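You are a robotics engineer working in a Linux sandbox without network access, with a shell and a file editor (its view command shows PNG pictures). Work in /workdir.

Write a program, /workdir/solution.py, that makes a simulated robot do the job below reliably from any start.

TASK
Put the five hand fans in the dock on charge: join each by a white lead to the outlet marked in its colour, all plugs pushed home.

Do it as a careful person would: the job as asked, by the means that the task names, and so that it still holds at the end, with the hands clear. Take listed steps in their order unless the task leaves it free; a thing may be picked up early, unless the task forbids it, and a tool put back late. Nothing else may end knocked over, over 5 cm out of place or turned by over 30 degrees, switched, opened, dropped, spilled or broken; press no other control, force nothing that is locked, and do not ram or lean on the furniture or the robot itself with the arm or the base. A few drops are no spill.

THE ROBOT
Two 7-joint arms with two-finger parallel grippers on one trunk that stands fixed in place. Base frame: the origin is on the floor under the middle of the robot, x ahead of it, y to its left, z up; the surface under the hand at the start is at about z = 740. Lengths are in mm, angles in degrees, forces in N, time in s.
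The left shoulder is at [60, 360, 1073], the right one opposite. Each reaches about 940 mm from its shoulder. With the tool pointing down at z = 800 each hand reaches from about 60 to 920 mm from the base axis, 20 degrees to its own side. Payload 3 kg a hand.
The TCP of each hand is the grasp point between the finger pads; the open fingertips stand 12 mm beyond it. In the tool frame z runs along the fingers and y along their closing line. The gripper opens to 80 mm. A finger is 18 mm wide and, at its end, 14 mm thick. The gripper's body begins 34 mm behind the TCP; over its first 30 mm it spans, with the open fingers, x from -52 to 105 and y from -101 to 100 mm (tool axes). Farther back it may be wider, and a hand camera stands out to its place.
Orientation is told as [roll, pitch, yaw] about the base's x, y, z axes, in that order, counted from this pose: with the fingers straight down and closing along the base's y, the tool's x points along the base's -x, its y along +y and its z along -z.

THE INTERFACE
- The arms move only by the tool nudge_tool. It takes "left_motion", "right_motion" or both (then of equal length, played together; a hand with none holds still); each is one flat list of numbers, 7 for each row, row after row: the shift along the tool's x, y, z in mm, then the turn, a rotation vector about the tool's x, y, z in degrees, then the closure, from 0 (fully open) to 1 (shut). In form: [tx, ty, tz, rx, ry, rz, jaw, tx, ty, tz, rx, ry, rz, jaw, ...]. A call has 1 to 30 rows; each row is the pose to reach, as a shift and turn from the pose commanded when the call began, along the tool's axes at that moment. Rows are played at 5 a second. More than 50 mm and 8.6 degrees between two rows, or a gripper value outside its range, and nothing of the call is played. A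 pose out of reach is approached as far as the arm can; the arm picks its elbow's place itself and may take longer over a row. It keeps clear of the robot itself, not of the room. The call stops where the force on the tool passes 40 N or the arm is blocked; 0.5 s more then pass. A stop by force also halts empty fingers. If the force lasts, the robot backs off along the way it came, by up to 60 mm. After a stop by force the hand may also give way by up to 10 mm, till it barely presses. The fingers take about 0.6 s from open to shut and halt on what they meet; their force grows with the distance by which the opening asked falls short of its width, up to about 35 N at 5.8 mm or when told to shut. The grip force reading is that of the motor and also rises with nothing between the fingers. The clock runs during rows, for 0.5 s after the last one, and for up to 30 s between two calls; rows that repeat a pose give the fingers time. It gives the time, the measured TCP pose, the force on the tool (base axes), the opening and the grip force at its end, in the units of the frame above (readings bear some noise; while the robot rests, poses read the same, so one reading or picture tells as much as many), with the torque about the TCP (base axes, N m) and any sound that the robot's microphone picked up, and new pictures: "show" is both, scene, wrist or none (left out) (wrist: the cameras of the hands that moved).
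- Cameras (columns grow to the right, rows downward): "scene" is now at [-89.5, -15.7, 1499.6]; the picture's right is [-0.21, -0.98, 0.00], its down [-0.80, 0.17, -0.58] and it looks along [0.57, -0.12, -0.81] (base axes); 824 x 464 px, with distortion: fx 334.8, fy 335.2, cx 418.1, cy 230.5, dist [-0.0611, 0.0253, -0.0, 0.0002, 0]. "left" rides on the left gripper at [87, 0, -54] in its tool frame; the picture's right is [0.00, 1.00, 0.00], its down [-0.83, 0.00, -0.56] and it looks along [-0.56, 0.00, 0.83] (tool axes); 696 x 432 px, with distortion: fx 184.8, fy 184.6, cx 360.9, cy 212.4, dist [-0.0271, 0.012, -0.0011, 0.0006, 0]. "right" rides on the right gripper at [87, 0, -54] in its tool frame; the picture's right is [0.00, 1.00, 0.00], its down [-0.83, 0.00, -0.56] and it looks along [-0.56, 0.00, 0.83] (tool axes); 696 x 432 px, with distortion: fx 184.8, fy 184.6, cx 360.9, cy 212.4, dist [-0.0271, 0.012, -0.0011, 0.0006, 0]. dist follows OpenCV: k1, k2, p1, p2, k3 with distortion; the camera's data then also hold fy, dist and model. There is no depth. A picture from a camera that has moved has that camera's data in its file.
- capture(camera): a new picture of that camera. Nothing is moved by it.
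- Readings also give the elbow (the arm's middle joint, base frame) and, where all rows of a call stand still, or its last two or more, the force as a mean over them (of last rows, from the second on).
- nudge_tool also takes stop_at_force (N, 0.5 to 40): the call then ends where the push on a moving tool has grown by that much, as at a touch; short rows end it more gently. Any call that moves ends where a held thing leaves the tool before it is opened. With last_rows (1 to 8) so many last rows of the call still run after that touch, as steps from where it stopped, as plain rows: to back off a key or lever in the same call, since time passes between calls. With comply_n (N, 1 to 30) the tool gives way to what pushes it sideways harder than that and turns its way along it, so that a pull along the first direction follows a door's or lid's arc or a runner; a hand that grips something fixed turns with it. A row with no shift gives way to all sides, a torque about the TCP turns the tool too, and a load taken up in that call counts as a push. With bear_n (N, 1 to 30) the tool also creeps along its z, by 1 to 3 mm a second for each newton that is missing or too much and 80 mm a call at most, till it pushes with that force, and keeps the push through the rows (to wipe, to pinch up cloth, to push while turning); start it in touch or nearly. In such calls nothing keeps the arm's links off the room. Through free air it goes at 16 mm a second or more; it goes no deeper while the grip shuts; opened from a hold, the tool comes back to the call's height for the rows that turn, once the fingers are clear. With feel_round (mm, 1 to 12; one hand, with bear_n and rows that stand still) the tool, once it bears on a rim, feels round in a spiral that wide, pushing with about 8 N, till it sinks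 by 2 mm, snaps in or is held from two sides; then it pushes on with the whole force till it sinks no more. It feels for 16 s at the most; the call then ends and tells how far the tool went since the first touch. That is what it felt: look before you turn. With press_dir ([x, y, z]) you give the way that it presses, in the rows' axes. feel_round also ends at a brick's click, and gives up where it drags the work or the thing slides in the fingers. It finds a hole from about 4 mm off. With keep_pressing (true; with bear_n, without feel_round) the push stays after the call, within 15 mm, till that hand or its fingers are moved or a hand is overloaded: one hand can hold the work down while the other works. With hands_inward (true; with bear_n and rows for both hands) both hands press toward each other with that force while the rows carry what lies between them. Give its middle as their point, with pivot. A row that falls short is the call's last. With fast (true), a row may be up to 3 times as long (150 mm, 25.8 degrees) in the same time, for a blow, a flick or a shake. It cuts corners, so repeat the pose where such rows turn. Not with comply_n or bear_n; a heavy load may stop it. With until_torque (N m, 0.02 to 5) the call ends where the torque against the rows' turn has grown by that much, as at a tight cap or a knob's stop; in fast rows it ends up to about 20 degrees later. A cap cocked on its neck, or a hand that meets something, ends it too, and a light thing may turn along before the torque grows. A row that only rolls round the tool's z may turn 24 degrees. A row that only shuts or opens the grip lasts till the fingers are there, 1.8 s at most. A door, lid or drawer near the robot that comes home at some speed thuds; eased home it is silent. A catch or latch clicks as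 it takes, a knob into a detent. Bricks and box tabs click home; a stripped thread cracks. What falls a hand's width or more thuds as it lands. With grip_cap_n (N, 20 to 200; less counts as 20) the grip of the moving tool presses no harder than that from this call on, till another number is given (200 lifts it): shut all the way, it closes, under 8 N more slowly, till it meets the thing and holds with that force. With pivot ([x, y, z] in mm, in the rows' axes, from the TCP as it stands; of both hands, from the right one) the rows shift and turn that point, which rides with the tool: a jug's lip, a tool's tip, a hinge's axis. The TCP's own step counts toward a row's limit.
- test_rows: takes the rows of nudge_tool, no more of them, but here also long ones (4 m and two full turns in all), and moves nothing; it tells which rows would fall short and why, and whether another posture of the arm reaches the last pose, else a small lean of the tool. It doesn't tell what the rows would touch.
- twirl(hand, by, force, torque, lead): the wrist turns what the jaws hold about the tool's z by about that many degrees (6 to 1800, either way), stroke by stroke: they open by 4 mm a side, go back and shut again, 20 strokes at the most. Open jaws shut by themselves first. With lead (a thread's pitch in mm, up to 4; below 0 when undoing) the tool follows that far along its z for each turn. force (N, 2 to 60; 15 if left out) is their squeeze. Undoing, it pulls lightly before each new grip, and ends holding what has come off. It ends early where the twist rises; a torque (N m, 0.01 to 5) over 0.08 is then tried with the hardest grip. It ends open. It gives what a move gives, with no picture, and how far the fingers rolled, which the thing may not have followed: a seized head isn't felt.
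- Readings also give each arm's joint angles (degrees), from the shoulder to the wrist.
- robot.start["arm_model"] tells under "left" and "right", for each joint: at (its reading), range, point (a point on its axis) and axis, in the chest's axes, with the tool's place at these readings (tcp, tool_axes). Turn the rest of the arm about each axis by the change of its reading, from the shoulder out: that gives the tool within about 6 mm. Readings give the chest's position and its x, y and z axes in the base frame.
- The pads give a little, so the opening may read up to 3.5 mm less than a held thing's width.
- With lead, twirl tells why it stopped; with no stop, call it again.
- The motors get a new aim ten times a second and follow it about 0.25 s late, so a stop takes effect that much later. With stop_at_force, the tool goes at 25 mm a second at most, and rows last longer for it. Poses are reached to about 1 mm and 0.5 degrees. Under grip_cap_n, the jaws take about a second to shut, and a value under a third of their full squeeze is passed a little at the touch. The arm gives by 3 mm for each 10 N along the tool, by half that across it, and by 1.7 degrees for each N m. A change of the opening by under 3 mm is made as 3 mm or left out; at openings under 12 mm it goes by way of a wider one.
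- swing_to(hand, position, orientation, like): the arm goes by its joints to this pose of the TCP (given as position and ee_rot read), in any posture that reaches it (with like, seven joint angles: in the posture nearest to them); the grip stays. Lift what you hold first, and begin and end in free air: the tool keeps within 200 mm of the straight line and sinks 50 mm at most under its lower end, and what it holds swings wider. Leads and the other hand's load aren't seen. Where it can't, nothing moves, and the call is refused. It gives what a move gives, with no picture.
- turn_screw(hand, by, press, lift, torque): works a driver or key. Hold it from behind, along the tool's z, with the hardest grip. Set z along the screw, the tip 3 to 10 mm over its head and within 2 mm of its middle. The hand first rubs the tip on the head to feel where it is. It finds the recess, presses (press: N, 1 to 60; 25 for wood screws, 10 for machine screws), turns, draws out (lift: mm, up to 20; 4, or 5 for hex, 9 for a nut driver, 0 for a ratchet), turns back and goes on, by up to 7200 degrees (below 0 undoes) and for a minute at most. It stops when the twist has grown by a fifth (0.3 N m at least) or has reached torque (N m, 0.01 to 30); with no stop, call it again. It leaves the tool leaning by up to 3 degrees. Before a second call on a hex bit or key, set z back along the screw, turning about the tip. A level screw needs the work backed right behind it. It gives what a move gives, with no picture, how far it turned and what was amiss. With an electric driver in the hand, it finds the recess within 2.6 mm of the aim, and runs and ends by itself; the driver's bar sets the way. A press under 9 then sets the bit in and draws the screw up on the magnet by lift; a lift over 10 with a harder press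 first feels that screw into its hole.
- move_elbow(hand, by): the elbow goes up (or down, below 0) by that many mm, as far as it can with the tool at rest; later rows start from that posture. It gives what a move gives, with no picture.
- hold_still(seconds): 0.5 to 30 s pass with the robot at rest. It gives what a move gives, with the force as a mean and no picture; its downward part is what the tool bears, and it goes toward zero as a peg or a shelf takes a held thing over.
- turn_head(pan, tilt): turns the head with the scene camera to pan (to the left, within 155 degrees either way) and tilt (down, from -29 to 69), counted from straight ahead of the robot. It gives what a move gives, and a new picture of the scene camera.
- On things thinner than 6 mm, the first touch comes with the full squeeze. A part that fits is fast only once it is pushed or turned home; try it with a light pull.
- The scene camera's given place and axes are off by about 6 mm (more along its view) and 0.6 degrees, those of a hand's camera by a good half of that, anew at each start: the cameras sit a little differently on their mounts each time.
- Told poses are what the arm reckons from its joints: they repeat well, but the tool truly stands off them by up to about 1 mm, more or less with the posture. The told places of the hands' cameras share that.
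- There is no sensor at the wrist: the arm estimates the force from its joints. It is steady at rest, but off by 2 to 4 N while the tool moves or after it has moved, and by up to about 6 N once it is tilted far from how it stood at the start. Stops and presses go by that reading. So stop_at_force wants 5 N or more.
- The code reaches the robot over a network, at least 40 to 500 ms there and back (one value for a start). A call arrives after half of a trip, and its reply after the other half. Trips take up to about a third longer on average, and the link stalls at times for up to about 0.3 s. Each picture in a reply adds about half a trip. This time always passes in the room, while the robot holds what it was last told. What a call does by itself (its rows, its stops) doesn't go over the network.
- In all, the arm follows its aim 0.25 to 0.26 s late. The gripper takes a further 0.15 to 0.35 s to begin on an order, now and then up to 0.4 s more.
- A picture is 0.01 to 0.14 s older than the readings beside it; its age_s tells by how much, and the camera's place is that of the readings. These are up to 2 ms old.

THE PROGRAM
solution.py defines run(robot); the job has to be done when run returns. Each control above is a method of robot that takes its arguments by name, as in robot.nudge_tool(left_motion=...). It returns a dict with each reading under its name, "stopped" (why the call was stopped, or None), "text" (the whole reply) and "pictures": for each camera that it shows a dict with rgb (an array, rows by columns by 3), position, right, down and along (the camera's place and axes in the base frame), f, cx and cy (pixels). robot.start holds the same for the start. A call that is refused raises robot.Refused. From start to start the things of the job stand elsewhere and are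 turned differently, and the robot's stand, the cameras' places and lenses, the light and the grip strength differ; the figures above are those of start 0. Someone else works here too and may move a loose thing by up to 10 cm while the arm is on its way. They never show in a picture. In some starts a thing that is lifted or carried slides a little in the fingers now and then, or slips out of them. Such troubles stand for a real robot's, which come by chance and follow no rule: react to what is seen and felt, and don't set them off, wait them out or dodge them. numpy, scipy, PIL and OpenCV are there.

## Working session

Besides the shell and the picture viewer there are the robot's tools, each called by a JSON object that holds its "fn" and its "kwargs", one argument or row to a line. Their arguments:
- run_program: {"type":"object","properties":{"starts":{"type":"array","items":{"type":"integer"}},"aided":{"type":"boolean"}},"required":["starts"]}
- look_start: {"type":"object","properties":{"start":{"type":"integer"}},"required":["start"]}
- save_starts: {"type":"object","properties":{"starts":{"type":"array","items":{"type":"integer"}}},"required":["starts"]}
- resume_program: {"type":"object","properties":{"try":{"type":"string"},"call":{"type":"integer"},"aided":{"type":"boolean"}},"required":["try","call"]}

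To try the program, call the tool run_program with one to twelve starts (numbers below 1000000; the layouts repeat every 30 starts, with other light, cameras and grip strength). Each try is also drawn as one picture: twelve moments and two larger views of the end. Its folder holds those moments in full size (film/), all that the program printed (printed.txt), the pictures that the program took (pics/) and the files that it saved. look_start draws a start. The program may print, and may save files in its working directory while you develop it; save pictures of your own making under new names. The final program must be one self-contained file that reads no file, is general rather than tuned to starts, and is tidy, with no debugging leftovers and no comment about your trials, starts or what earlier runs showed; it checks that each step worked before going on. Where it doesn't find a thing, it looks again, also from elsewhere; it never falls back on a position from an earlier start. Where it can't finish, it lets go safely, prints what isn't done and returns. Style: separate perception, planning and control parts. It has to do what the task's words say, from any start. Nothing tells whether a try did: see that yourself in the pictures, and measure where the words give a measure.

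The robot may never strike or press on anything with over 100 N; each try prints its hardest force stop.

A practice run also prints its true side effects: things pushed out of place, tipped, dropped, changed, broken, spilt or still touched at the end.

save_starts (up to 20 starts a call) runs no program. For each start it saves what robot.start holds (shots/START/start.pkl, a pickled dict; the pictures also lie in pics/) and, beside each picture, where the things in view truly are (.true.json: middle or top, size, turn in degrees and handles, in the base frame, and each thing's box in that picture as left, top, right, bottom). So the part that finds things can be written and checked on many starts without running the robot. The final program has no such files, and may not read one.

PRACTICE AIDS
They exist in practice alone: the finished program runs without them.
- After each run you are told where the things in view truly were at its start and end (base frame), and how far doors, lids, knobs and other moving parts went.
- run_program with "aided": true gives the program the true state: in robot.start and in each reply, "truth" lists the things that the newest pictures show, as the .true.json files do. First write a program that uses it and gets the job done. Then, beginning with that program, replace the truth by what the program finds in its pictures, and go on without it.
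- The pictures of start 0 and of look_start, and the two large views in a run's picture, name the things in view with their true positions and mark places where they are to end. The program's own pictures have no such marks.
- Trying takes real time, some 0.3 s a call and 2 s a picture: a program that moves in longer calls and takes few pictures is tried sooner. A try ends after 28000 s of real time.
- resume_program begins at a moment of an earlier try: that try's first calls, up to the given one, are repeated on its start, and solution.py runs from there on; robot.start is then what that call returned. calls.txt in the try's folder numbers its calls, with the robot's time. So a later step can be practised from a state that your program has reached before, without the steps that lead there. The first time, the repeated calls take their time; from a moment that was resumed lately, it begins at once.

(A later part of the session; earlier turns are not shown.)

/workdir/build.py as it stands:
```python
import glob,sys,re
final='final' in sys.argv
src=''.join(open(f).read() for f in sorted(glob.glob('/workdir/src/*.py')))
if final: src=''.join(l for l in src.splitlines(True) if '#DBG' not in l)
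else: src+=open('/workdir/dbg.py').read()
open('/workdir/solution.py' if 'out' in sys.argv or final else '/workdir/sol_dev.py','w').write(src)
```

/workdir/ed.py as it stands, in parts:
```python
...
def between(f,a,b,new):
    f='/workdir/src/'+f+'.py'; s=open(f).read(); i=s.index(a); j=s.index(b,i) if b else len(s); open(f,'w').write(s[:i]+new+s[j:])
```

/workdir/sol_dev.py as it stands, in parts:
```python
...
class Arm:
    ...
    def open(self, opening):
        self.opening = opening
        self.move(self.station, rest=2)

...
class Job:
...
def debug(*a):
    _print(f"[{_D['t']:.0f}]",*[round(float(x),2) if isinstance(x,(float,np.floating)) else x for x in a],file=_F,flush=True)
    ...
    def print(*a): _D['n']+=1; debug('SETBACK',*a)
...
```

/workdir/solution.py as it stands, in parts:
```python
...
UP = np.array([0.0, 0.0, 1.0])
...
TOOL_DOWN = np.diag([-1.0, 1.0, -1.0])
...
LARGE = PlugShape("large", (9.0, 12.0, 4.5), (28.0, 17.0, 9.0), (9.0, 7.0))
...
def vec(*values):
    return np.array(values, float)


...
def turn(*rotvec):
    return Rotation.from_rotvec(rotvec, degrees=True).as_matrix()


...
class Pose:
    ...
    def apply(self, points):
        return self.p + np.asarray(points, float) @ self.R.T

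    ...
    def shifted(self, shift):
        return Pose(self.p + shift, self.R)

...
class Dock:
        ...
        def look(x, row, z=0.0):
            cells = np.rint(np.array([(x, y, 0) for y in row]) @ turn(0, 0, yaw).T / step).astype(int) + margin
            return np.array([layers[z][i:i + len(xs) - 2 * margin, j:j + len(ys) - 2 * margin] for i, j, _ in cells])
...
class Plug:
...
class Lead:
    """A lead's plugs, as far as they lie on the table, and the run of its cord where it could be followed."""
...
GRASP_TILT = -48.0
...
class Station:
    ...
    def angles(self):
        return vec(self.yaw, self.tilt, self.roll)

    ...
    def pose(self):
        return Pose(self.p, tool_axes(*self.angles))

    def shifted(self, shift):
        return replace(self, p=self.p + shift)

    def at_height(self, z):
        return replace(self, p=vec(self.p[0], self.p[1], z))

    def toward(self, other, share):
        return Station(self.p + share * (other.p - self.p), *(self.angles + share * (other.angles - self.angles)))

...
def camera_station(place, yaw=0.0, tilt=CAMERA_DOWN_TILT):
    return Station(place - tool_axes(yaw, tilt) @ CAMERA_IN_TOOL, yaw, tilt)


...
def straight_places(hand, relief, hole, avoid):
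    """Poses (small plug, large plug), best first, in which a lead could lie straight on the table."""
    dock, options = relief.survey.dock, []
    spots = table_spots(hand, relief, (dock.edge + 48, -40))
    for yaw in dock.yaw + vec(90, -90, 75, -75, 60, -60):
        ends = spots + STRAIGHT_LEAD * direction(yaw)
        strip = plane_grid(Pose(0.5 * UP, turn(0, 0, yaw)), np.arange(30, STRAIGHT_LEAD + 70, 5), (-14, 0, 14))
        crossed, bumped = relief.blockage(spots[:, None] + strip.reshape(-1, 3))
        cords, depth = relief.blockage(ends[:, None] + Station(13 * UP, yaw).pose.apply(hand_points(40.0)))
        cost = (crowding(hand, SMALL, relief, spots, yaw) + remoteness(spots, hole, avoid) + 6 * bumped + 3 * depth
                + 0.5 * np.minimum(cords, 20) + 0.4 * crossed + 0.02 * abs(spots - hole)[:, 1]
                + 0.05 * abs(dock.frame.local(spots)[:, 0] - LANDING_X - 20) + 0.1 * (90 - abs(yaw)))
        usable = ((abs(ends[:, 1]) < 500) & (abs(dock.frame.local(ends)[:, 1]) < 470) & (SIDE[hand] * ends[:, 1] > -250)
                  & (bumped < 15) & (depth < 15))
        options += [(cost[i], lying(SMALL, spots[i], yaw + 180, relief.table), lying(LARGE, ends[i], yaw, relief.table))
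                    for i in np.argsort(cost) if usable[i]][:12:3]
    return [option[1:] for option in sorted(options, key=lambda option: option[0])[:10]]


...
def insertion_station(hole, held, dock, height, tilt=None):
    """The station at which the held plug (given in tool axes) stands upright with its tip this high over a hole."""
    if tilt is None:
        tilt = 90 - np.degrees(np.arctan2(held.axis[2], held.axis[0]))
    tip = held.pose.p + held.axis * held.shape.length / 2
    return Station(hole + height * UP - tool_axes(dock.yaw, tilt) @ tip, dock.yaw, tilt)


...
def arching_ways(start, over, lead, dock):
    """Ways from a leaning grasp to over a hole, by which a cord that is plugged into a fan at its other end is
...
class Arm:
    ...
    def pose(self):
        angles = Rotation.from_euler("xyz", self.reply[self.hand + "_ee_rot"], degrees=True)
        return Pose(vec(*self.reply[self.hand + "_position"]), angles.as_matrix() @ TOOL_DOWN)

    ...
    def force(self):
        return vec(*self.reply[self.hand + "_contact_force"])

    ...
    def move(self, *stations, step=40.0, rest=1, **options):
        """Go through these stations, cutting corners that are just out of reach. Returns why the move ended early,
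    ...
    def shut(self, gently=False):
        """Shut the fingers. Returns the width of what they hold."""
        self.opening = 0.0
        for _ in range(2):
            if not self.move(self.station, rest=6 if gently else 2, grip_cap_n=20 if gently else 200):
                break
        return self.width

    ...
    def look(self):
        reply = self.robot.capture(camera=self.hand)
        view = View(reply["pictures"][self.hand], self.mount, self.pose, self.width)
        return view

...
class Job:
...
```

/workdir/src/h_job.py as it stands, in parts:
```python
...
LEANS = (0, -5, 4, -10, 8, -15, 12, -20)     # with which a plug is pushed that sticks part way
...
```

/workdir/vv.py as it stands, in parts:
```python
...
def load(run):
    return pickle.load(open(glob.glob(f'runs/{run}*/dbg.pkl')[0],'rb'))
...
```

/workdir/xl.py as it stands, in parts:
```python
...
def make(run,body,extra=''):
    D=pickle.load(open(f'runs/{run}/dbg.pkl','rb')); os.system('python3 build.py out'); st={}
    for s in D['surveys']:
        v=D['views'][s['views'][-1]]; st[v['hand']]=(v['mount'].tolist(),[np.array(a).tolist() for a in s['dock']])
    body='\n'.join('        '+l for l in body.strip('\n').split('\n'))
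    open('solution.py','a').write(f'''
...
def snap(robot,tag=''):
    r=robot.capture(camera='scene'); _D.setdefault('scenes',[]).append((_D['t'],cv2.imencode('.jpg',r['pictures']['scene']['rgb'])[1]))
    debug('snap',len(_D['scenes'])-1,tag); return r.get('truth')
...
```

View /workdir/v/m.png

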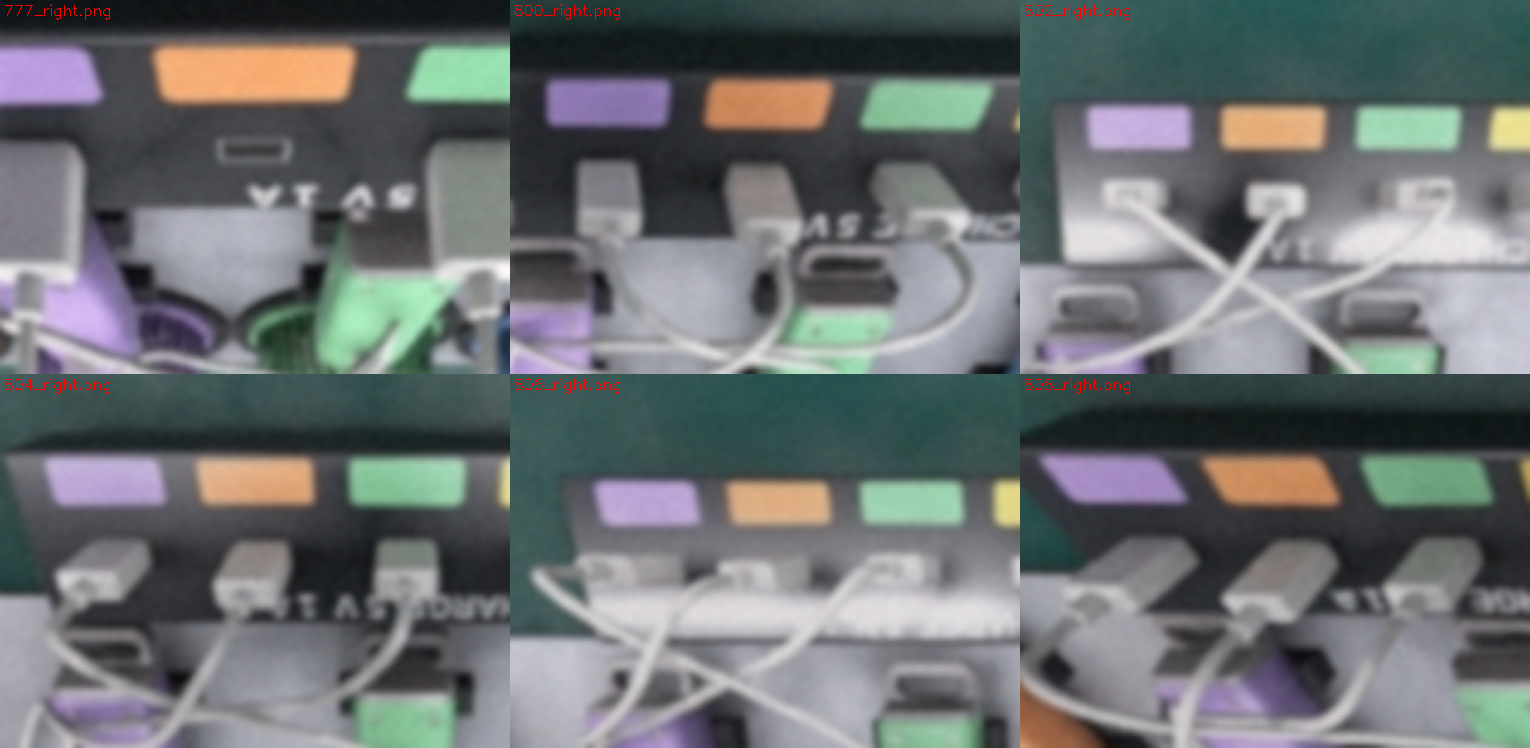

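```bash
cd /workdir && sed -n 712,741p runs/070_start300/calls.txt | tr '\n' ';'; echo; cat src/g_ctl.py | grep -v "#DBG"; grep -n "def leaning_mouth" -A12 src/f_plan.py; grep -n "def insertion_station" -A12 src/f_plan.py; grep -n "^SMALL\|^LARGE\|^GRASP_TILT\|^class Shape" -A3 src/*.py | head -50; cat xl.py | head -40
```

```text
712 1533.8 s nudge_tool;713 1534.3 s test_rows;714 1535.9 s nudge_tool;715 1540.9 s nudge_tool;716 1542.7 s nudge_tool;717 1543.2 s test_rows;718 1545.7 s nudge_tool;719 1546.2 s test_rows;720 1546.7 s capture;721 1549.0 s nudge_tool;722 1550.4 s nudge_tool;723 1551.8 s nudge_tool;724 1553.2 s nudge_tool;725 1556.2 s nudge_tool;726 1559.7 s nudge_tool;727 1561.1 s nudge_tool;728 1564.0 s nudge_tool;729 1565.8 s nudge_tool;730 1568.5 s nudge_tool;731 1570.3 s nudge_tool;732 1573.2 s nudge_tool;733 1575.2 s nudge_tool;734 1578.0 s nudge_tool;735 1580.1 s nudge_tool;736 1581.9 s nudge_tool;737 1583.7 s nudge_tool;738 1584.2 s test_rows;739 1585.9 s nudge_tool;740 1590.5 s swing_to;741 1592.6 s nudge_tool;


# ============================================================================
# Control
# ============================================================================

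OUT_OF_REACH = "out of reach"
PADS_GIVE = 0.7
# (ahead, outward, added tilt) of the ways up that an arm tries when it is folded against the trunk.
RISING_SLANTS = [(40, 0, 0), (0, 80, 0), (0, -80, 0), (40, -150, 0), (80, -60, 15), (80, 150, 0), (150, 0, 0),
                 (150, -150, 0), (-60, 150, 0), (150, 60, 15)]


class Setback(Exception):
    """A step didn't work out; the job looks again and goes on from what it finds."""


class Blocked(Setback):
    """An arm didn't get through."""


class Arm:
    """One arm with its gripper and camera."""

    def __init__(self, robot, hand):
        self.robot, self.hand, self.side = robot, hand, SIDE[hand]
        self.shoulder = SHOULDER * (1, self.side, 1)
        self.reply = robot.start
        self.mount = np.zeros(6)
        self.dock = None
        self.heard = set()              # "snap" once a plug has gone home, "pop" once one has come out
        self.taken_at = None            # the station at which the plug in the fingers was picked up
        self.way_back = []              # stations that lead back toward it with the cord clear of the dock
        self.opening = min(self.width, FULL_OPENING)
        self.station = Station(np.zeros(3))
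        self._adopt_pose()

    @property
    def pose(self):
        angles = Rotation.from_euler("xyz", self.reply[self.hand + "_ee_rot"], degrees=True)
        return Pose(vec(*self.reply[self.hand + "_position"]), angles.as_matrix() @ TOOL_DOWN)

    @property
    def width(self):
        return self.reply[self.hand + "_grip_width"]

    @property
    def force(self):
        return vec(*self.reply[self.hand + "_contact_force"])

    @property
    def snapped(self):
        return "snap" in self.heard

    def _adopt_pose(self):
        """Count from the measured pose, as the robot does after a stop."""
        self.aim = self.pose
        pitch, roll, yaw = Rotation.from_matrix(self.aim.R @ TOOL_DOWN).as_euler("yxz", degrees=True)
        self.station = Station(self.aim.p, self.station.yaw + wrap(yaw - self.station.yaw), -pitch, roll)

    def _note(self, reply):
        self.reply = reply
        sounds = " ".join(line for line in reply["text"].splitlines() if line.startswith("heard"))
        self.heard |= {sound for sound in ("snap", "pop") if sound in sounds}

    def _path(self, stations, step, angle):
        path, here = [], self.station
        for goal in stations:
            swing = np.linalg.norm(goal.angles - here.angles)
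            count = max(1, int(np.ceil(max(np.linalg.norm(goal.p - here.p) / step, swing / angle))))
            path += [here.toward(goal, (k + 1) / count) for k in range(count)]
            here = goal
        return path

    def _rows(self, path):
        closure = 1 - self.opening / FULL_OPENING
        rows = [(*self.aim.local(s.p), *rotvec_of(self.aim.R.T @ s.pose.R), closure) for s in path]
        return {self.hand + "_motion": [float(value) for row in rows for value in row]}

    def can_follow(self, *stations):
        for step, angle in ((30, 10), (45, 14), (65, 18), (100, 25), (200, 45), (400, 90)):
            path = self._path(stations, step, angle)
            if len(path) <= 30:
                try:
                    return "fall short" not in self.robot.test_rows(**self._rows(path))["text"]
                except self.robot.Refused:
                    break
        return False

    def _just_missed(self):
        """The row, if any, of which the last call fell short by little for its height over the table."""
        miss = re.search(r"row (\d+): .*?short by ([\d.]+) mm and ([\d.]+) degrees", self.reply["text"])
        room = min(30.0, 0.4 * (self.pose.p[2] - self.dock.table - 15)) if self.dock else 0.0
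        return int(miss[1]) if miss and float(miss[2]) < room and float(miss[3]) < 10 else None

    def move(self, *stations, step=40.0, rest=1, **options):
        """Go through these stations, cutting corners that are just out of reach. Returns why the move ended early,
        or None."""
        path, misses = self._path(stations, step, 7.5), 0
        path += path[-1:] * rest
        while path:
            part = path[:20]
            try:
                self._note(self.robot.nudge_tool(**self._rows(part), **options))
            except self.robot.Refused as refusal:
                self._adopt_pose()
                return str(refusal)
            self.station, self.aim = part[-1], part[-1].pose
            short = OUT_OF_REACH in self.reply["text"] or np.linalg.norm(self.pose.p - self.aim.p) > 12
            if not (short or self.reply["stopped"]):
                path = path[20:]
                continue
            row, misses = self._just_missed(), misses + 1
            self._adopt_pose()
            if self.reply["stopped"] or not row or misses > 25 or np.linalg.norm(part[row - 1].p - path[-1].p) < 1:
                return self.reply["stopped"] or OUT_OF_REACH
            path = self._path(path[row:], 45.0, 8.0)
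        return None

    def go(self, *stations, within=0.0, **options):
        """A move that has to get through, or, if its end is out of reach, to come within this distance of it."""
        why = self.move(*stations, **options)
        if why and ("force" in why or np.linalg.norm(self.pose.p - stations[-1].p) >= within):
            raise Blocked(f"the {self.hand} arm didn't get through")

    def close_in(self, target, heights, **options):
        """Come down over a target by stages, each making up for what the arm missed sideways in the last."""
        offset = np.zeros(3)
        for height in heights:
            self.go(target.shifted(height * UP + offset), step=14, **options)
            offset = offset + np.clip(0.9 * (target.p - self.pose.p) * (1, 1, 0), -2, 2)
        return target.shifted(offset)

    def open(self, opening):
        self.opening = opening
        self.move(self.station, rest=2)

    def shut(self, gently=False):
        """Shut the fingers. Returns the width of what they hold."""
        self.opening = 0.0
        for _ in range(2):
            if not self.move(self.station, rest=6 if gently else 2, grip_cap_n=20 if gently else 200):
                break
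        return self.width

    def holds_flat(self, shape, tolerance=1.5):
        """Whether the fingers are shut on the narrow sides of such a plug."""
        return abs(self.width + PADS_GIVE - shape.body[1]) <= tolerance

    def ease_wrist(self, goal, *stations):
        """Go to goal in a posture from which the further stations are in reach. If need be the wrist is taken round
        first: the hand leans back, turns aside, leans forward again and turns back."""
        cord_side = np.copysign(1, self.taken_at.yaw - goal.yaw)
        detours = [[]] + [[replace(goal, tilt=tilt), replace(goal, tilt=tilt, yaw=goal.yaw + swing),
                           replace(goal, yaw=goal.yaw + swing)]
                          for tilt in (10, -15) for swing in cord_side * vec(40, 70, -40, -70, 100, -100)]
        for further in (stations, stations, stations[:1]):
            detour = next((way for way in detours if self.can_follow(*way, goal, *further)), None)
            if detour is not None and not self.move(*detour, goal, step=16, rest=2) and self.can_follow(*further):
                return
        self.go(goal, step=16, rest=2)

    def look(self):
        reply = self.robot.capture(camera=self.hand)
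        view = View(reply["pictures"][self.hand], self.mount, self.pose, self.width)
        return view

    def _swing(self, place):
        like = [-self.side * heading(place - self.shoulder), -20, 0, 145, 0, 58, 0]
        try:
            self._note(self.robot.swing_to(hand=self.hand, position=[float(v) for v in place],
                                           orientation=[0.0, 0.0, 0.0], like=[float(v) for v in like]))
        except self.robot.Refused:
            return False
        self.station = Station(place)
        self._adopt_pose()
        return np.linalg.norm(self.pose.p - place) < 20

    def _rise(self, height):
        """Go up to this height: straight, or on a slant where the arm would meet the trunk."""
        high = self.station.at_height(max(self.station.p[2], height))
        slants = [Station(high.p + (x, y * self.side, 0), high.yaw, high.tilt + lean) for x, y, lean in RISING_SLANTS]
        straight = high.p[2] - self.station.p[2] < 50 or self.can_follow(high.at_height(height - 45))
        self.move(high if straight else next(filter(self.can_follow, slants), high), rest=0)

    def withdraw(self, place):
        """Rise clear of everything and swing to this place, into the posture in the middle of the joints' ranges."""
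        self._rise(place[2])
        high = self.station.at_height(max(self.station.p[2], place[2]))
        unfolded = high.shifted(150 * unit((high.p - self.shoulder) * (1, 1, 0)))
        for station in (None, replace(high, tilt=0.0), unfolded, replace(unfolded, tilt=0.0),
                        high.toward(Station(place), 0.5), Station(place)):
            if station:
                self.move(station, rest=0)
            if self.pose.p[2] > place[2] - 50 and self._swing(place):
                return
        if np.linalg.norm(self.pose.p - place) > 40 and not self._swing(place):
            raise Setback(f"the {self.hand} arm couldn't draw back")
430:def leaning_mouth(hole, held, dock, lean):
431-    """The station at which the held plug's tip meets a hole, with the plug leaning this far toward the robot.
432-
433-    Where the hand can't lean so far it is drawn back instead, and the plug turns in the fingers."""
434-    beyond = max(lean - (3 if held.shape is SMALL else 6), 0)
435-    station = insertion_station(hole, held, dock, 0, INSERTION_TILT[held.shape] + lean - beyond)
436-    return station.shifted(-0.42 * beyond * dock.frame.R[:, 0])
437-
438-
439-def next_trial(misses):
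440-    """Where a plug that has missed its hole at these places is most likely to find it, and with what lean.
441-
442-    Places are (x, y), in the dock's axes, from where the hole was expected. A plug that has turned in the fingers
422:def insertion_station(hole, held, dock, height, tilt=None):
423-    """The station at which the held plug (given in tool axes) stands upright with its tip this high over a hole."""
424-    if tilt is None:
425-        tilt = 90 - np.degrees(np.arctan2(held.axis[2], held.axis[0]))
426-    tip = held.pose.p + held.axis * held.shape.length / 2
427-    return Station(hole + height * UP - tool_axes(dock.yaw, tilt) @ tip, dock.yaw, tilt)
428-
429-
430-def leaning_mouth(hole, held, dock, lean):
431-    """The station at which the held plug's tip meets a hole, with the plug leaning this far toward the robot.
432-
433-    Where the hand can't lean so far it is drawn back instead, and the plug turns in the fingers."""
434-    beyond = max(lean - (3 if held.shape is SMALL else 6), 0)
src/a_base.py:78:LARGE = PlugShape("large", (9.0, 12.0, 4.5), (28.0, 17.0, 9.0), (9.0, 7.0))
src/a_base.py:79:SMALL = PlugShape("small", (7.0, 8.3, 2.5), (24.0, 13.0, 7.5), (9.0, 6.0))
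src/a_base.py-80-
src/a_base.py-81-
src/a_base.py-82-def vec(*values):
--
src/f_plan.py:8:GRASP_TILT = -48.0
src/f_plan.py-9-INSERTION_TILT = {LARGE: 42.0, SMALL: 39.5}   # the lesser keeps the camera off the hub
src/f_plan.py-10-GRASP_BACK = {LARGE: 6.0, SMALL: 7.0}      # how far behind the plug's middle the TCP goes
src/f_plan.py-11-CLEAN = 7.0                                # a grasp that costs less has a good hold and takes no cord with it
# helper: build an experiment solution. xl.make(RUN, body) ; body gets J (with docks), robot
import pickle,os,numpy as np
def make(run,body,extra=''):
    D=pickle.load(open(f'runs/{run}/dbg.pkl','rb')); os.system('python3 build.py out'); st={}
    for s in D['surveys']:
        v=D['views'][s['views'][-1]]; st[v['hand']]=(v['mount'].tolist(),[np.array(a).tolist() for a in s['dock']])
    body='\n'.join('        '+l for l in body.strip('\n').split('\n'))
    open('solution.py','a').write(f'''
{extra}
def snap(robot,tag=''):
    r=robot.capture(camera='scene'); _D.setdefault('scenes',[]).append((_D['t'],cv2.imencode('.jpg',r['pictures']['scene']['rgb'])[1]))
    debug('snap',len(_D['scenes'])-1,tag); return r.get('truth')
def run(robot):
    J=Job(robot)
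    for h,(m,d) in {st}.items():
        a=J.arms[h]; a.mount=np.array(m); a.dock=Dock(Pose(np.array(d[0]),np.array(d[1])),np.array(d[2]),np.array(d[3]),d[4]); a.dock.edge=-168.0
    L,R=J.arms['left'],J.arms['right']; dock=L.dock
    try:
{body}
    finally: debug_end(robot)
''')
```

```bash
cd /workdir && python3 - <<'E'
import glob,re
# pushes after the snap in debug runs 065-069
from collections import Counter
C=Counter()
for f in sorted(glob.glob('runs/06[4-9]_*/log.txt')):
    L=open(f).read().split('\n'); i=0
    seq=[]; snapped=False
    for l in L:
        m=re.match(r'\[(\d+)\] +(.*)',l)
        if not m: continue
        s=m[2]
        if s.startswith('push'): seq.append(s)
        elif s.startswith('after'):
            k=[x for x in seq if 'True' in x]
            C[len(k)]+=1
            if len(k)>=3: print(f,m[1],*k,sep='\n    ')
            seq=[]
print(C)
E
```

```text
runs/067_start180/log.txt
    345
    push [ 0.1 -0.8 -7.7] [ 0.  -3.2  3.9] True 16.4
    push [ 0.3 -0.6 -7.7] [ 0.4 -1.3  2.4] True 16.4
    push [-0.6 -0.7 -7.4] [-0.4 -2.9  1.4] True 16.4
    push [-0.7 -0.4 -6.6] [-0.9 -5.4  2. ] True 16.4
    push [-1.1 -0.3 -6.1] [-3.8 -4.7  2.4] True 16.4
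runs/067_start180/log.txt
    1017
    push [-0.1  0.3 -8.1] [1.5 0.4 1.2] True 16.4
    push [-0.1  0.2 -8.1] [ 0.2 -0.4  2.2] True 16.4
    push [-0.8  0.2 -7.5] [ 1.2 -2.1  2.8] True 16.4
    push [-0.9 -0.1 -7.1] [-0.1  1.5  0.5] True 16.4
    push [-1.4  0.1 -6.9] [-1.9  1.9  0.3] True 16.4
runs/067_start180/log.txt
    1362
    push [ 0.2 -0.3 -5.7] [ 0.  -0.5  0.9] True 12.4
    push [ 0.1  0.  -5.6] [-0.4 -0.3  6.5] True 12.4
    push [-0.4 -0.1 -5.6] [-1.4  0.   4.9] True 12.4
    push [ 0.6 -0.1 -5.5] [-1.3  0.5  2.6] True 12.4
    push [ 0.3 -0.2 -5.3] [-0.4 -0.1  3.8] True 12.4
runs/069_start197/log.txt
    900
    push [-0.3  0.2 -8.1] [ 0.7 -2.1  4.3] True 16.5
    push [-0.3  0.1 -8.1] [ 2.9 -1.3  3.1] True 16.5
    push [-0.5  0.1 -8.4] [ 0.6 -0.3  2.2] True 16.5
Counter({1: 280, 0: 86, 2: 16, 5: 3, 3: 1})
```

```bash
cd /workdir && cat > sn.py <<'E'
import glob,re,pickle,numpy as np,sys
rows=[]
for f in sorted(glob.glob('runs/06[1-9]_*/log.txt')):
    try: D=pickle.load(open(f.replace('log.txt','dbg.pkl'),'rb'))
    except Exception: continue
    V=D['views']; seq=[]; 
    for l in open(f):
        m=re.match(r'\[(\d+)\] +(.*)',l)
        if not m: continue
        s=m[2]
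        if s.startswith('push') or s.startswith('lean') : seq.append(s)
        elif s.startswith('after'):
            k=[x for x in seq if 'True' in x]; seq=[]
            if not k: continue
            v=V[int(s.split()[1])]; T=[x for x in v['truth'] or [] if 'plug' in x['name'] and x['centre'][2]>780]
            if not T: continue
            tip=v['tool'][0]+v['tool'][1][:,2]*92
            x=min(T,key=lambda x:np.linalg.norm((np.array(x['centre'])-tip)[:2]))
            ds=[re.search(r'\[(.*?)\]',q)[1].split() for q in k]
            rows.append((f[5:17],m[1],x['name'][0],x['centre'][2],x['tilt'],[(float(d[0]),float(d[2])) for d in ds]))
    del D,V
pickle.dump(rows,open('sn.pkl','wb'))
from collections import Counter
print(Counter((r[2],round(r[3],0)) for r in rows))
for r in rows:
    if len(r[5])>1 or r[3]>(788.6 if r[2]=='l' else 794.6): print(*r)
for c in 'ls': print(c,np.percentile([r[5][-1][1] for r in rows if r[2]==c],[0,5,25,50,75,95,100]))
E
time python3 sn.py
```

```text
Traceback (most recent call last):
  File "/workdir/sn.py", line 19, in <module>
    ds=[re.search(r'\[(.*?)\]',q)[1].split() for q in k]
        ~~~~~~~~~~~~~~~~~~~~~~~~~^^^
TypeError: 'NoneType' object is not subscriptable

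real	0m0.239s
user	0m0.201s
sys	0m0.113s
```

```bash
cd /workdir && sed -i "s/if s.startswith('push') or s.startswith('lean') :/if s.startswith('push'):/" sn.py && time python3 sn.py; grep -n "DBG" src/h_job.py | sed -n 1,60p | cut -c1-190 | grep -n "push\|lean\|aim"
```

```text
Counter({('s', 794.0): 203, ('l', 788.0): 199, ('l', 789.0): 2, ('l', 790.0): 1, ('s', 795.0): 1})
063_start123 778 s 794.0 2 [(0.2, -4.6), (-0.3, -7.1)]
063_start138 1087 s 794.0 2 [(-0.1, -3.8), (-0.3, -8.2)]
063_start138 1489 l 788.0 0 [(0.1, -7.6), (-0.1, -9.3)]
063_start140 1476 s 794.0 1 [(0.0, -4.5), (0.2, -8.7)]
063_start142 623 s 794.0 0 [(0.1, -5.9), (-0.2, -8.0)]
063_start145 579 s 794.0 0 [(0.0, -4.3), (-0.5, -7.1)]
063_start145 874 l 790.0 3 [(0.7, -9.2)]
063_start145 1079 l 788.0 3 [(1.0, -7.1), (0.6, -8.7)]
064_start148 971 s 794.0 1 [(-0.1, -4.8), (-0.4, -7.2)]
064_start151 206 s 794.0 5 [(0.8, -5.9), (-0.3, -8.0)]
064_start154 922 l 788.0 1 [(0.5, -8.3), (0.2, -8.4)]
064_start155 437 s 794.0 2 [(-0.2, -4.3), (0.3, -6.8)]
064_start163 531 s 794.0 0 [(-0.1, -4.5), (-0.1, -7.4)]
064_start165 1417 l 788.0 0 [(-0.4, -8.8), (-1.5, -10.0)]
064_start165 2685 s 794.0 1 [(-0.2, -6.8), (-0.4, -7.2)]
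064_start167 2001 s 794.0 1 [(0.1, -3.7), (-0.3, -6.6)]
067_start180 345 l 789.0 5 [(0.1, -7.7), (0.3, -7.7), (-0.6, -7.4), (-0.7, -6.6), (-1.1, -6.1)]
067_start180 1017 l 789.0 5 [(-0.1, -8.1), (-0.1, -8.1), (-0.8, -7.5), (-0.9, -7.1), (-1.4, -6.9)]
067_start180 1362 s 795.0 2 [(0.2, -5.7), (0.1, -5.6), (-0.4, -5.6), (0.6, -5.5), (0.3, -5.3)]
067_start181 430 l 788.0 1 [(0.1, -7.6), (-0.2, -9.0)]
067_start181 656 l 788.0 0 [(-0.3, -7.6), (-0.3, -8.8)]
067_start181 1049 s 794.0 1 [(0.4, -4.8), (-0.1, -7.2)]
069_start188 854 s 794.0 3 [(-0.0, -5.7), (-0.2, -6.9)]
069_start189 1367 l 788.0 0 [(-0.5, -7.7), (-0.6, -8.7)]
069_start190 220 s 794.0 1 [(-0.1, -4.8), (-0.0, -7.1)]
069_start197 900 l 788.0 1 [(-0.3, -8.1), (-0.3, -8.1), (-0.5, -8.4)]
l [-12.7 -10.5  -9.3  -9.   -8.7  -8.3  -6.1]
s [-10.3  -7.9  -7.4  -7.1  -6.8  -6.4  -5. ]
19:497:        debug("leaning", bool(grasp), "PINNED" * int(relief.pinned), plug.roll, plug.pitch, plug.lowest - relief.table)  #DBG
24:560:        debug("push", arm.pose.p - mouth.p, arm.force, arm.snapped, arm.width)  #DBG
25:581:            debug("lean", lean)  #DBG
28:620:            debug("aim", (float(x), float(y), round(lean)))  #DBG
real	0m3.729s
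user	0m1.171s
sys	0m2.269s
```

```bash
cd /workdir && cp final_070.py solution.py && cat >> solution.py <<'E'


def run(robot):
    J = Job(robot)
    arm = J.arms["right"]
    arm.opening = 0.0
    def tell(tag):
        T = [x for x in robot.capture(camera="right").get("truth") or [] if x["name"] == "large plug"]
        x = min(T, key=lambda x: np.linalg.norm(np.array(x["centre"]) - (520, -105, 788))) if T else {}
        print(tag, x.get("centre"), x.get("tilt"), arm.pose.p.round(1), round(arm.station.tilt, 1), arm.force, arm.width, arm.heard)
    def push(force=28):
        arm.move(arm.station.shifted(-14 * UP), step=1.3, stop_at_force=max(force - max(arm.force[2], 0), 6))
        print("   pushed", arm.pose.p.round(1), arm.force, arm.reply["stopped"])
        if arm.force[2] > 10:
            arm.move(arm.station.shifted(0.25 * arm.force[2] * UP), step=2)
    tell("start")
    base, pivot = arm.station, vec(520, -105, 774)
    local = base.pose.local(pivot)
    for lean in (0, -5, 4, -10):
        s = replace(base, tilt=base.tilt + lean)
        s = s.shifted(pivot - s.pose.apply(local))
        arm.move(s.shifted((arm.pose.p[2] - arm.pose.p[2]) * UP), step=1.0, stop_at_force=14.0)
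        tell(f"leaned {lean}")
        push()
        tell("pushed")
    for k in range(2):
        arm.open(arm.width + 5)
        tell("open")
        arm.move(base.shifted(1.5 * UP), step=2)
        arm.shut()
        tell("shut")
        push()
        tell("pushed")
    arm.open(arm.width + 9)
    tell("end")
E
```

```text
(no output)
```

{"fn": "resume_program", "kwargs": {
  "try": "070_start300",
  "call": 726,
  "aided": true
}}

```text
start 300: the program ran to its end; ended at 1610 s after 33 calls; force stops 0; side effects: none; picture: runs/071_start300/film.png
truly, at the start (base frame, mm): white lead middle [469.0, 284.0, 742.0]; large plug middle [478.0, 170.0, 744.0], turned -171.0 degrees; small plug middle [513.0, 188.0, 744.0], turned -169.0 degrees; white lead middle [440.0, 307.0, 743.0]; large plug middle [400.0, 208.0, 744.0], turned 175.0 degrees; small plug middle [424.0, 196.0, 744.0], turned 162.0 degrees; white lead middle [362.0, -39.0, 742.0]; large plug middle [400.0, 65.0, 744.0], turned -30.0 degrees; small plug middle [433.0, 46.0, 744.0], turned -30.0 degrees; white lead middle [491.0, -382.0, 743.0]; large plug middle [516.0, -266.0, 744.0], turned -15.0 degrees; small plug middle [532.0, -293.0, 744.0], turned -8.0 degrees; white lead middle [433.0, -429.0, 745.0]; large plug middle [390.0, -329.0, 744.0], turned 22.0 degrees; small plug middle [328.0, -411.0, 730.0], turned 122.0 degrees; yellow hand fan middle [647.0, 160.0, 769.0], turned -90.0 degrees
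truly, at the end (base frame, mm): white lead middle [568.0, 104.0, 809.0]; large plug middle [521.0, -15.0, 788.0], turned 90.0 degrees; small plug middle [637.0, 159.0, 794.0], turned 92.0 degrees; white lead middle [587.0, 87.0, 796.0]; large plug middle [519.0, 30.0, 788.0], turned 90.0 degrees; small plug middle [638.0, 50.0, 794.0], turned 90.0 degrees; white lead middle [597.0, -119.0, 806.0]; large plug middle [520.0, -60.0, 788.0], turned 91.0 degrees; small plug middle [637.0, -61.0, 794.0], turned 89.0 degrees; white lead middle [601.0, -203.0, 798.0]; large plug middle [521.0, -105.0, 788.0], turned 89.0 degrees; small plug middle [636.0, -283.0, 795.0], turned -88.0 degrees; white lead middle [597.0, -116.0, 807.0]; large plug middle [521.0, -150.0, 788.0], turned -90.0 degrees; small plug middle [636.0, -170.0, 794.0], turned 90.0 degrees; green hand fan middle [647.0, -61.0, 769.0], turned -90.0 degrees
shed [ 510.  -104.7  795.9] [-2.1 -0.7  1.3] stopped in row 9 (right hand): the force on the tool changed by as much as was asked; the commanded pose now lies on the row's line, as far along as the tool got
pushed [521.0, -105.0, 788.0] 2 [ 510.  -104.7  795.9] 42.5 [-2.1 -0.7  1.3] 16.1 set()
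leaned -5 [522.0, -105.0, 788.0] 7 [ 512.5 -104.7  796.8] 37.7 [-0.5 -2.8  3.2] 16.1 set()
   pushed [ 512.3 -104.8  796.7] [-1.  -0.2  1. ] stopped in row 9 (right hand): the force on the tool changed by as much as was asked; the commanded pose now lies on the row's line, as far along as the tool got
pushed [522.0, -105.0, 788.0] 7 [ 512.3 -104.8  796.7] 37.7 [-1.  -0.2  1. ] 16.1 set()
leaned 4 [519.0, -105.0, 788.0] 2 [ 508.4 -104.8  795.1] 46.7 [-1.5 -2.8  0.5] 16.1 set()
   pushed [ 508.2 -104.7  795. ] [-1.3 -2.   0. ] stopped in row 9 (right hand): the force on the tool changed by as much as was asked; the commanded pose now lies on the row's line, as far along as the tool got
pushed [519.0, -105.0, 788.0] 2 [ 508.2 -104.7  795. ] 46.6 [-1.3 -2.   0. ] 16.1 set()
leaned -10 [524.0, -105.0, 788.0] 12 [ 514.6 -105.1  797.5] 32.7 [ 1.1 -1.2  3.5] 16.1 set()
   pushed [ 514.1 -105.   797.5] [-1.5 -1.3  1.7] stopped in row 9 (right hand): the force on the tool changed by as much as was asked; the commanded pose now lies on the row's line, as far along as the tool got
pushed [523.0, -105.0, 788.0] 11 [ 514.1 -105.   797.5] 32.9 [-1.5 -1.3  1.7] 16.1 set()
open [522.0, -105.0, 789.0] 6 [ 514.2 -105.   797.6] 32.9 [-0.6  0.1  0.1] 21.1 set()
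shut [522.0, -105.0, 789.0] 5 [ 510.4 -104.7  796.6] 42.7 [-1.4 -1.6  0.3] 16.1 set()
   pushed [ 509.7 -105.   796.1] [-0.9 -1.5  0.7] stopped in row 10 (right hand): the force on the tool changed by as much as was asked; the commanded pose now lies on the row's line, as far along as the tool got
pushed [521.0, -105.0, 788.0] 4 [ 509.7 -105.   796.1] 42.4 [-0.9 -1.5  0.7] 16.1 set()
open [521.0, -105.0, 788.0] 4 [ 509.8 -105.   796.2] 42.4 [-1.  -0.9  0.7] 21.1 set()
shut [521.0, -105.0, 788.0] 4 [ 509.8 -104.2  797.5] 42.7 [-0.4 -3.1  1.7] 16.1 set()
   pushed [ 509.1 -104.3  796.9] [-1.7 -2.4  1.3] stopped in row 9 (right hand): the force on the tool changed by as much as was asked; the commanded pose now lies on the row's line, as far along as the tool got
pushed [521.0, -105.0, 788.0] 2 [ 509.1 -104.3  796.9] 43.0 [-1.7 -2.4  1.3] 16.1 set()
end [521.0, -105.0, 788.0] 3 [ 510.1 -103.4  796.9] 43.0 [-2.3 -1.7  0.8] 25.1 set()
```

```bash
cd /workdir; cut -c1-130 runs/071_start300/printed.txt | head -8; grep -v "#DBG" src/h_job.py | grep -n "def push" -A8
```

```text
start [521.0, -105.0, 788.0] 2 [ 509.9 -104.6  795.8] 42.7 [-1.5 -3.   1.3] 16.1 set()
leaned 0 [521.0, -105.0, 788.0] 3 [ 510.2 -104.8  795.9] 42.7 [-0.7 -2.1  0.9] 16.1 set()
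   pushed [ 510.  -104.7  795.9] [-2.1 -0.7  1.3] stopped in row 9 (right hand): the force on the tool changed by as much as was a
pushed [521.0, -105.0, 788.0] 2 [ 510.  -104.7  795.9] 42.5 [-2.1 -0.7  1.3] 16.1 set()
leaned -5 [522.0, -105.0, 788.0] 7 [ 512.5 -104.7  796.8] 37.7 [-0.5 -2.8  3.2] 16.1 set()
   pushed [ 512.3 -104.8  796.7] [-1.  -0.2  1. ] stopped in row 9 (right hand): the force on the tool changed by as much as was a
pushed [522.0, -105.0, 788.0] 7 [ 512.3 -104.8  796.7] 37.7 [-1.  -0.2  1. ] 16.1 set()
leaned 4 [519.0, -105.0, 788.0] 2 [ 508.4 -104.8  795.1] 46.7 [-1.5 -2.8  0.5] 16.1 set()
534:    def push(self, arm, start, mouth, force=PUSH_FORCE):
535-        """Push straight down from start. Returns how far the hand then is below mouth, and ahead of it."""
536-        arm.move(start.at_height(mouth.p[2] - 20), step=1.3, stop_at_force=max(force - max(arm.force[2], 0), 6))
537-        drift, _, height = (arm.pose.p - mouth.p) @ arm.dock.frame.R
538-        if arm.force[2] > 10:
539-            arm.move(arm.station.shifted(0.25 * arm.force[2] * UP), step=2)
540-        return -height, drift
541-
542-    def work_home(self, arm, held, hole, lean, depth, drift):
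```

```bash
cd /workdir && python3 lg.py 063_start145 845 880 200; python3 - <<'E'
import pickle,numpy as np
D=pickle.load(open('runs/063_start145/dbg.pkl','rb'))
for i,v in enumerate(D['views']):
    T=[(x['centre'],x['tilt']) for x in v['truth'] or [] if x['name']=='large plug' and 788.5<x['centre'][2]<795]
    if T and i%6==0: print(i,v['t'],T)
print(len(D['views']))
R=pickle.load(open('sn.pkl','rb'))
for c in 'ls':
    d=np.array([r[5][0] for r in R if r[2]==c]); print(c,np.percentile(d[:,0],[0,1,5,50,95,99,100]))
    from collections import Counter
    print(Counter(r[4] for r in R if r[2]==c))
E
grep -n "def work_home" -A22 src/h_job.py
```

```text
855 aim (0.5, 0.0, 0)
859 push [-0.3 0.4 -1.8] [-2.6 0 1.2] False 16.2
862 push [1.1 -0.5 -2.2] [-1.7 0.1 -0.2] False 16.2
863 aim (2.0, 0.0, 1)
868 push [0.7 -0.5 -9.2] [-2.4 -1.4 -7.2] True 16.2
874 after 112
874 FAN 4 -170.0
114 884.4 [([571.0, -15.0, 790.0], 3)]
120 940.6 [([571.0, -15.0, 790.0], 3)]
126 989.5 [([571.0, -15.0, 790.0], 3)]
132 1019.6 [([571.0, -15.0, 790.0], 3)]
138 1088.9 [([571.0, -15.0, 790.0], 3)]
142
l [-1.4   -1.299 -1.1   -0.2    0.595  0.9    1.3  ]
Counter({1: 76, 0: 48, 2: 39, 3: 21, 4: 15, 5: 3})
s [-2.2   -0.997 -0.7    0.     0.9    1.197  4.3  ]
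Counter({1: 85, 2: 61, 3: 33, 4: 14, 0: 9, 5: 2})
566:    def work_home(self, arm, held, hole, lean, depth, drift):
567-        """Drive home a plug that sticks part way, leaning it against the way that each push drives the hand.
568-
569-        A plug snaps in some way before it is home. If the hand goes deeper without that, or far forward, the plug is
570-        turning in the fingers, and more pushing would only kink its cord."""
571-        shape, tried, since_snap = held.shape, [lean] * int(depth < 4.5), 0
572-        for _ in range(9):
573-            since_snap += arm.snapped
574-            if arm.snapped and (depth > shape.tip[0] - 0.9 or since_snap > 4):
575-                return
576-            if not arm.snapped and (depth > shape.tip[0] + 1.3 or abs(drift) > 3.2):
577-                return
578-            wanted = lean + 2.5 * drift * (abs(drift) > 1.2) - 1
579-            lean = min(LEANS, key=lambda other: abs(other - wanted) + 7 * tried.count(other))
580-            tried.append(lean)
581-            debug("lean", lean)  #DBG
582-            mouth = leaning_mouth(hole, held, arm.dock, lean)
583-            arm.move(mouth.shifted(-depth * UP), step=1.0, stop_at_force=14.0)
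584-            depth, drift = self.push(arm, arm.station, mouth)
585-
586-    def sweep(self, arm, mouth, side):
587-        """Brush a cord off the hole with the held plug's tip, coming from this side."""
588-        start, end = mouth.shifted(13 * side + 1.5 * UP), mouth.shifted(-6 * side + 1.5 * UP)
```

```bash
cd /workdir && python3 - <<'E'
import glob,re,numpy as np
F=[]
for f in sorted(glob.glob('runs/06[1-9]_*/log.txt')):
    seq=[]
    for l in open(f):
        m=re.match(r'\[(\d+)\] +(.*)',l)
        if not m: continue
        s=m[2]
        if s.startswith(('push','lean ')): seq.append(s)
        elif s.startswith('after'):
            k=[x for x in seq if 'True' in x]
            if k:
                z=float(re.findall(r'\[(.*?)\]',k[-1])[1].split()[2]); F.append(z)
                if z<-3.5: print(f[5:17],m[1],k[-1])
            seq=[]
print(np.percentile(F,[0,1,5,25,50,75,95,100]),len(F))
E
```

```text
063_start145 874 push [ 0.7 -0.5 -9.2] [-2.4 -1.4 -7.2] True 16.2
064_start163 183 push [ 0.1  0.1 -7.3] [-0.8  1.7 -4. ] True 12.2
[-7.2 -2.5 -1.3  1.7  3.6 21.8 25.8 26.9] 421
```

```bash
cd /workdir && cat > /tmp/e.py <<'E'
from ed import *
between('h_job','        A plug snaps in some way before it is home.','            debug("lean", lean)','''        A plug snaps in some way before it is home; near home, leaning would only lever it out again. If the hand goes
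        deeper without the snap, or far forward, the plug is turning in the fingers, and more pushing would kink its
        cord."""
        full, tried, since_snap = held.shape.tip[0], [lean] * int(depth < 4.5), 0
        for _ in range(9):
            since_snap += arm.snapped
            drawn_up = arm.force[2] < -3.5      # by the hand's giving way after the push
            if arm.snapped and (depth > full - 0.9 and not drawn_up or since_snap > 3):
                return
            if not arm.snapped and (depth > full + 1.3 or abs(drift) > 3.2):
                return
            if not arm.snapped or depth < full - 2.5:
                wanted = lean + 2.5 * drift * (abs(drift) > 1.2) - 1
                lean = min(LEANS, key=lambda other: abs(other - wanted) + 7 * tried.count(other))
                tried.append(lean)
''')
E
PYTHONPATH=. python3 /tmp/e.py; grep -n "def work_home" -A25 src/h_job.py; python3 build.py; python3 vv.py 069_start197 3 0.75 - 46 47 48 53 54 55; grep -n "def drawing_out" -B22 -A12 src/f_plan.py; grep -n "def find_lane" -A22 src/*.py
```

```text
566:    def work_home(self, arm, held, hole, lean, depth, drift):
567-        """Drive home a plug that sticks part way, leaning it against the way that each push drives the hand.
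568-
569-        A plug snaps in some way before it is home; near home, leaning would only lever it out again. If the hand goes
570-        deeper without the snap, or far forward, the plug is turning in the fingers, and more pushing would kink its
571-        cord."""
572-        full, tried, since_snap = held.shape.tip[0], [lean] * int(depth < 4.5), 0
573-        for _ in range(9):
574-            since_snap += arm.snapped
575-            drawn_up = arm.force[2] < -3.5      # by the hand's giving way after the push
576-            if arm.snapped and (depth > full - 0.9 and not drawn_up or since_snap > 3):
577-                return
578-            if not arm.snapped and (depth > full + 1.3 or abs(drift) > 3.2):
579-                return
580-            if not arm.snapped or depth < full - 2.5:
581-                wanted = lean + 2.5 * drift * (abs(drift) > 1.2) - 1
582-                lean = min(LEANS, key=lambda other: abs(other - wanted) + 7 * tried.count(other))
583-                tried.append(lean)
584-            debug("lean", lean)  #DBG
585-            mouth = leaning_mouth(hole, held, arm.dock, lean)
586-            arm.move(mouth.shifted(-depth * UP), step=1.0, stop_at_force=14.0)
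587-            depth, drift = self.push(arm, arm.station, mouth)
588-
589-    def sweep(self, arm, mouth, side):
590-        """Brush a cord off the hole with the held plug's tip, coming from this side."""
591-        start, end = mouth.shifted(13 * side + 1.5 * UP), mouth.shifted(-6 * side + 1.5 * UP)
466-    x, y, z = dock.frame.local(lead.middle)
467-    return dock.frame.apply((np.clip(x, LANDING_X, -50), y, z))
468-
469-
470-def dangling_way(start, over, foot, landing):
471-    """Stations from a leaning grasp to over a hole, by which the lead is lifted over foot till it hangs free, which
472-    parts it from other leads and undoes its coils, and is let down with its other plug on the landing place."""
473-    def above(place, height):
474-        return replace(start, p=vec(*place[:2], landing[2] + height) - HANGING * direction(start.yaw))
475-    top, table = HANGING_HEIGHT, landing[2]
476-    lifted, down = above(foot, 250), above(landing, top - 70)
477-    return [start.toward(lifted, 0.35).at_height(table + 125), lifted, above(foot, top), *[above(landing, top)] * 6,
478-            down, down.toward(over, 0.4).at_height(table + 285), down.toward(over, 0.8).at_height(table + 205)]
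479-
480-
481-def over_lane(dock, socket, lane, height, span):
482-    """The point over a lane, this high over the table, that is span away from the plug that stands in a socket."""
483-    x, row, z = dock.frame.local(socket)
484-    aside, rise = np.clip(lane - row, -130, 130), height - HUB_HEIGHT - z - 33
485-    return dock.frame.apply((x - np.sqrt(span ** 2 - aside ** 2 - rise ** 2), row + aside, height - HUB_HEIGHT))
486-
487-
488:def drawing_out(dock, lead, station):
489-    """Stations that draw a lifted plug toward the table's front till its plugged cord is nearly taut, first low and
490-    then higher. That takes the cord out from beside and under the fan's loop. The plug's tail faces the fan."""
491-    row = dock.frame.local(lead.socket)[1]
492-    lane = row + np.clip(lead.lane - row, -50, 50)
493-    return [replace(station, p=over_lane(dock, lead.socket, lane, height, span))
494-            for height, span in ((48, 315), (150, 310))]
495-
496-
497-def arching_ways(start, over, lead, dock):
498-    """Ways from a leaning grasp to over a hole, by which a cord that is plugged into a fan at its other end is
499-    lifted clear of the fan's loop; best first."""
500-    ways, lifted = [], start.shifted(28 * UP)
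src/e_trail.py:122:def find_lane(survey, plug, socket):
src/e_trail.py-123-    """The y, in the dock's frame, toward which a plugged cord can be lifted without catching under a fan's loop:
src/e_trail.py-124-    the side on which it passes the loops if it lies low there, else that of its free plug."""
src/e_trail.py-125-    cord, evidence = follow_tether(survey, plug, socket)
src/e_trail.py-126-    cord, row = survey.dock.frame.local(cord), survey.dock.frame.local(socket)[1]
src/e_trail.py-127-    k = np.argmax(cord[:, 0] > 12)
src/e_trail.py-128-    debug("  lane", cord[k], evidence[:k + 1].mean())  #DBG
src/e_trail.py-129-    if k and cord[k, 2] < 15 and evidence[:k + 1].mean() > 0.5:
src/e_trail.py-130-        return row + 1.5 * (cord[k, 1] - row)
src/e_trail.py-131-    return cord[0, 1]
```

View /workdir/v/m.png

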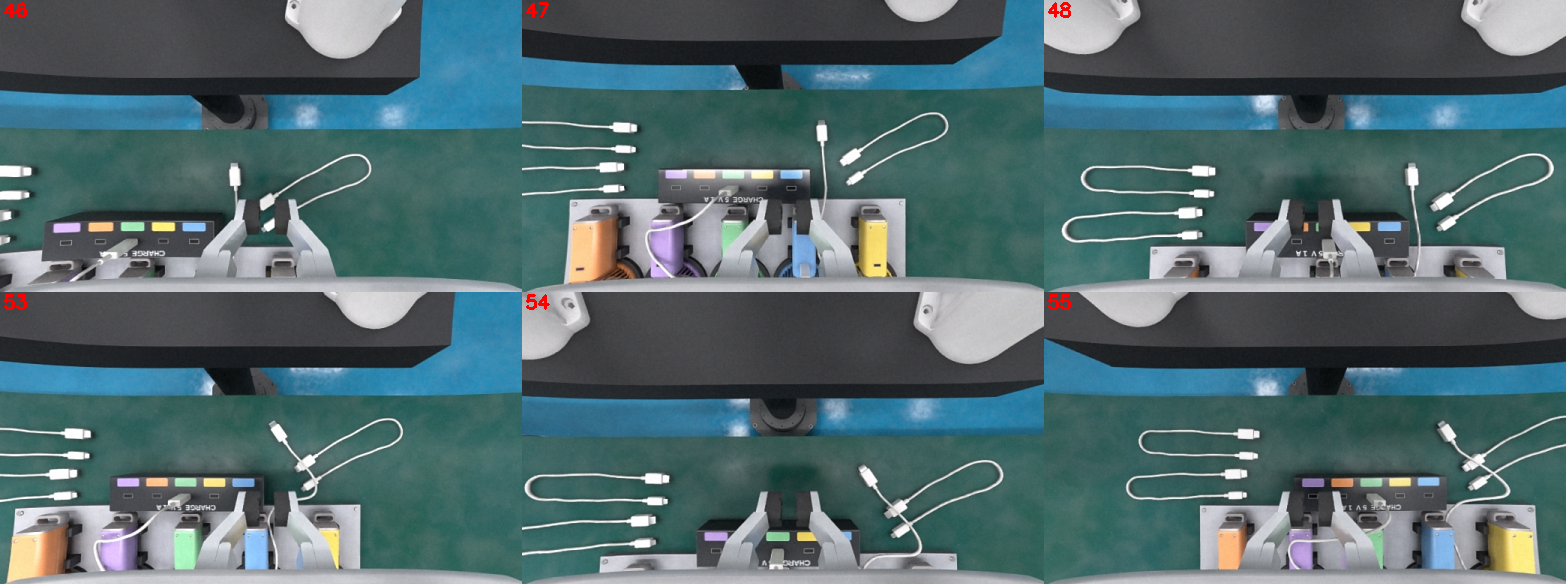

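```bash
cd /workdir && cat > x9.py <<'E'
import xl
xl.make('069_start197','''
arm=L; J.working=arm; arm.opening=0.0; arm.taken_at=arm.station
lead=Lead(socket=dock.sockets[1]); lead.lane=110+1.5*(142.3-110)
hole=J.hole(arm,LARGE,1)
held=Plug(LARGE,Pose(vec(8,0,10),TOOL_DOWN @ turn(0, GRASP_TILT, 0) @ turn(0, 0, 180)))
def tell(tag):
    T=snap(robot,tag) or []
    v=R.look()
    T=[x for x in T+(v.truth or []) if x['name']=='blue hand fan']
    debug(tag,dock.frame.local(arm.pose.p).round(),arm.station.angles.round(),arm.force,[(x['centre'],x['tilt']) for x in T[:1]])
R.move(camera_station(dock.frame.apply((60,-130,150)),dock.yaw-90,-20).at_height(1060), camera_station(dock.frame.apply((60,-130,150)),dock.yaw-90,-20).at_height(960)) if 0 else 0
tell('start')
start, over = arm.station, insertion_station(hole, held, arm.dock, 70)
near = replace(over, tilt=25.0).shifted(10 * UP)
way=arching_ways(start,near,lead,dock)[0]+[near]
here=start
for k,s in enumerate(way):
    for share in ((.5,1) if k else (1,)):
        why=arm.move(here.toward(s,share),step=28,rest=0)
        tell(f'{k} {share} {why}')
    here=s
''')
E
python3 x9.py && python3 -m py_compile solution.py
```

```text
(no output)
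```

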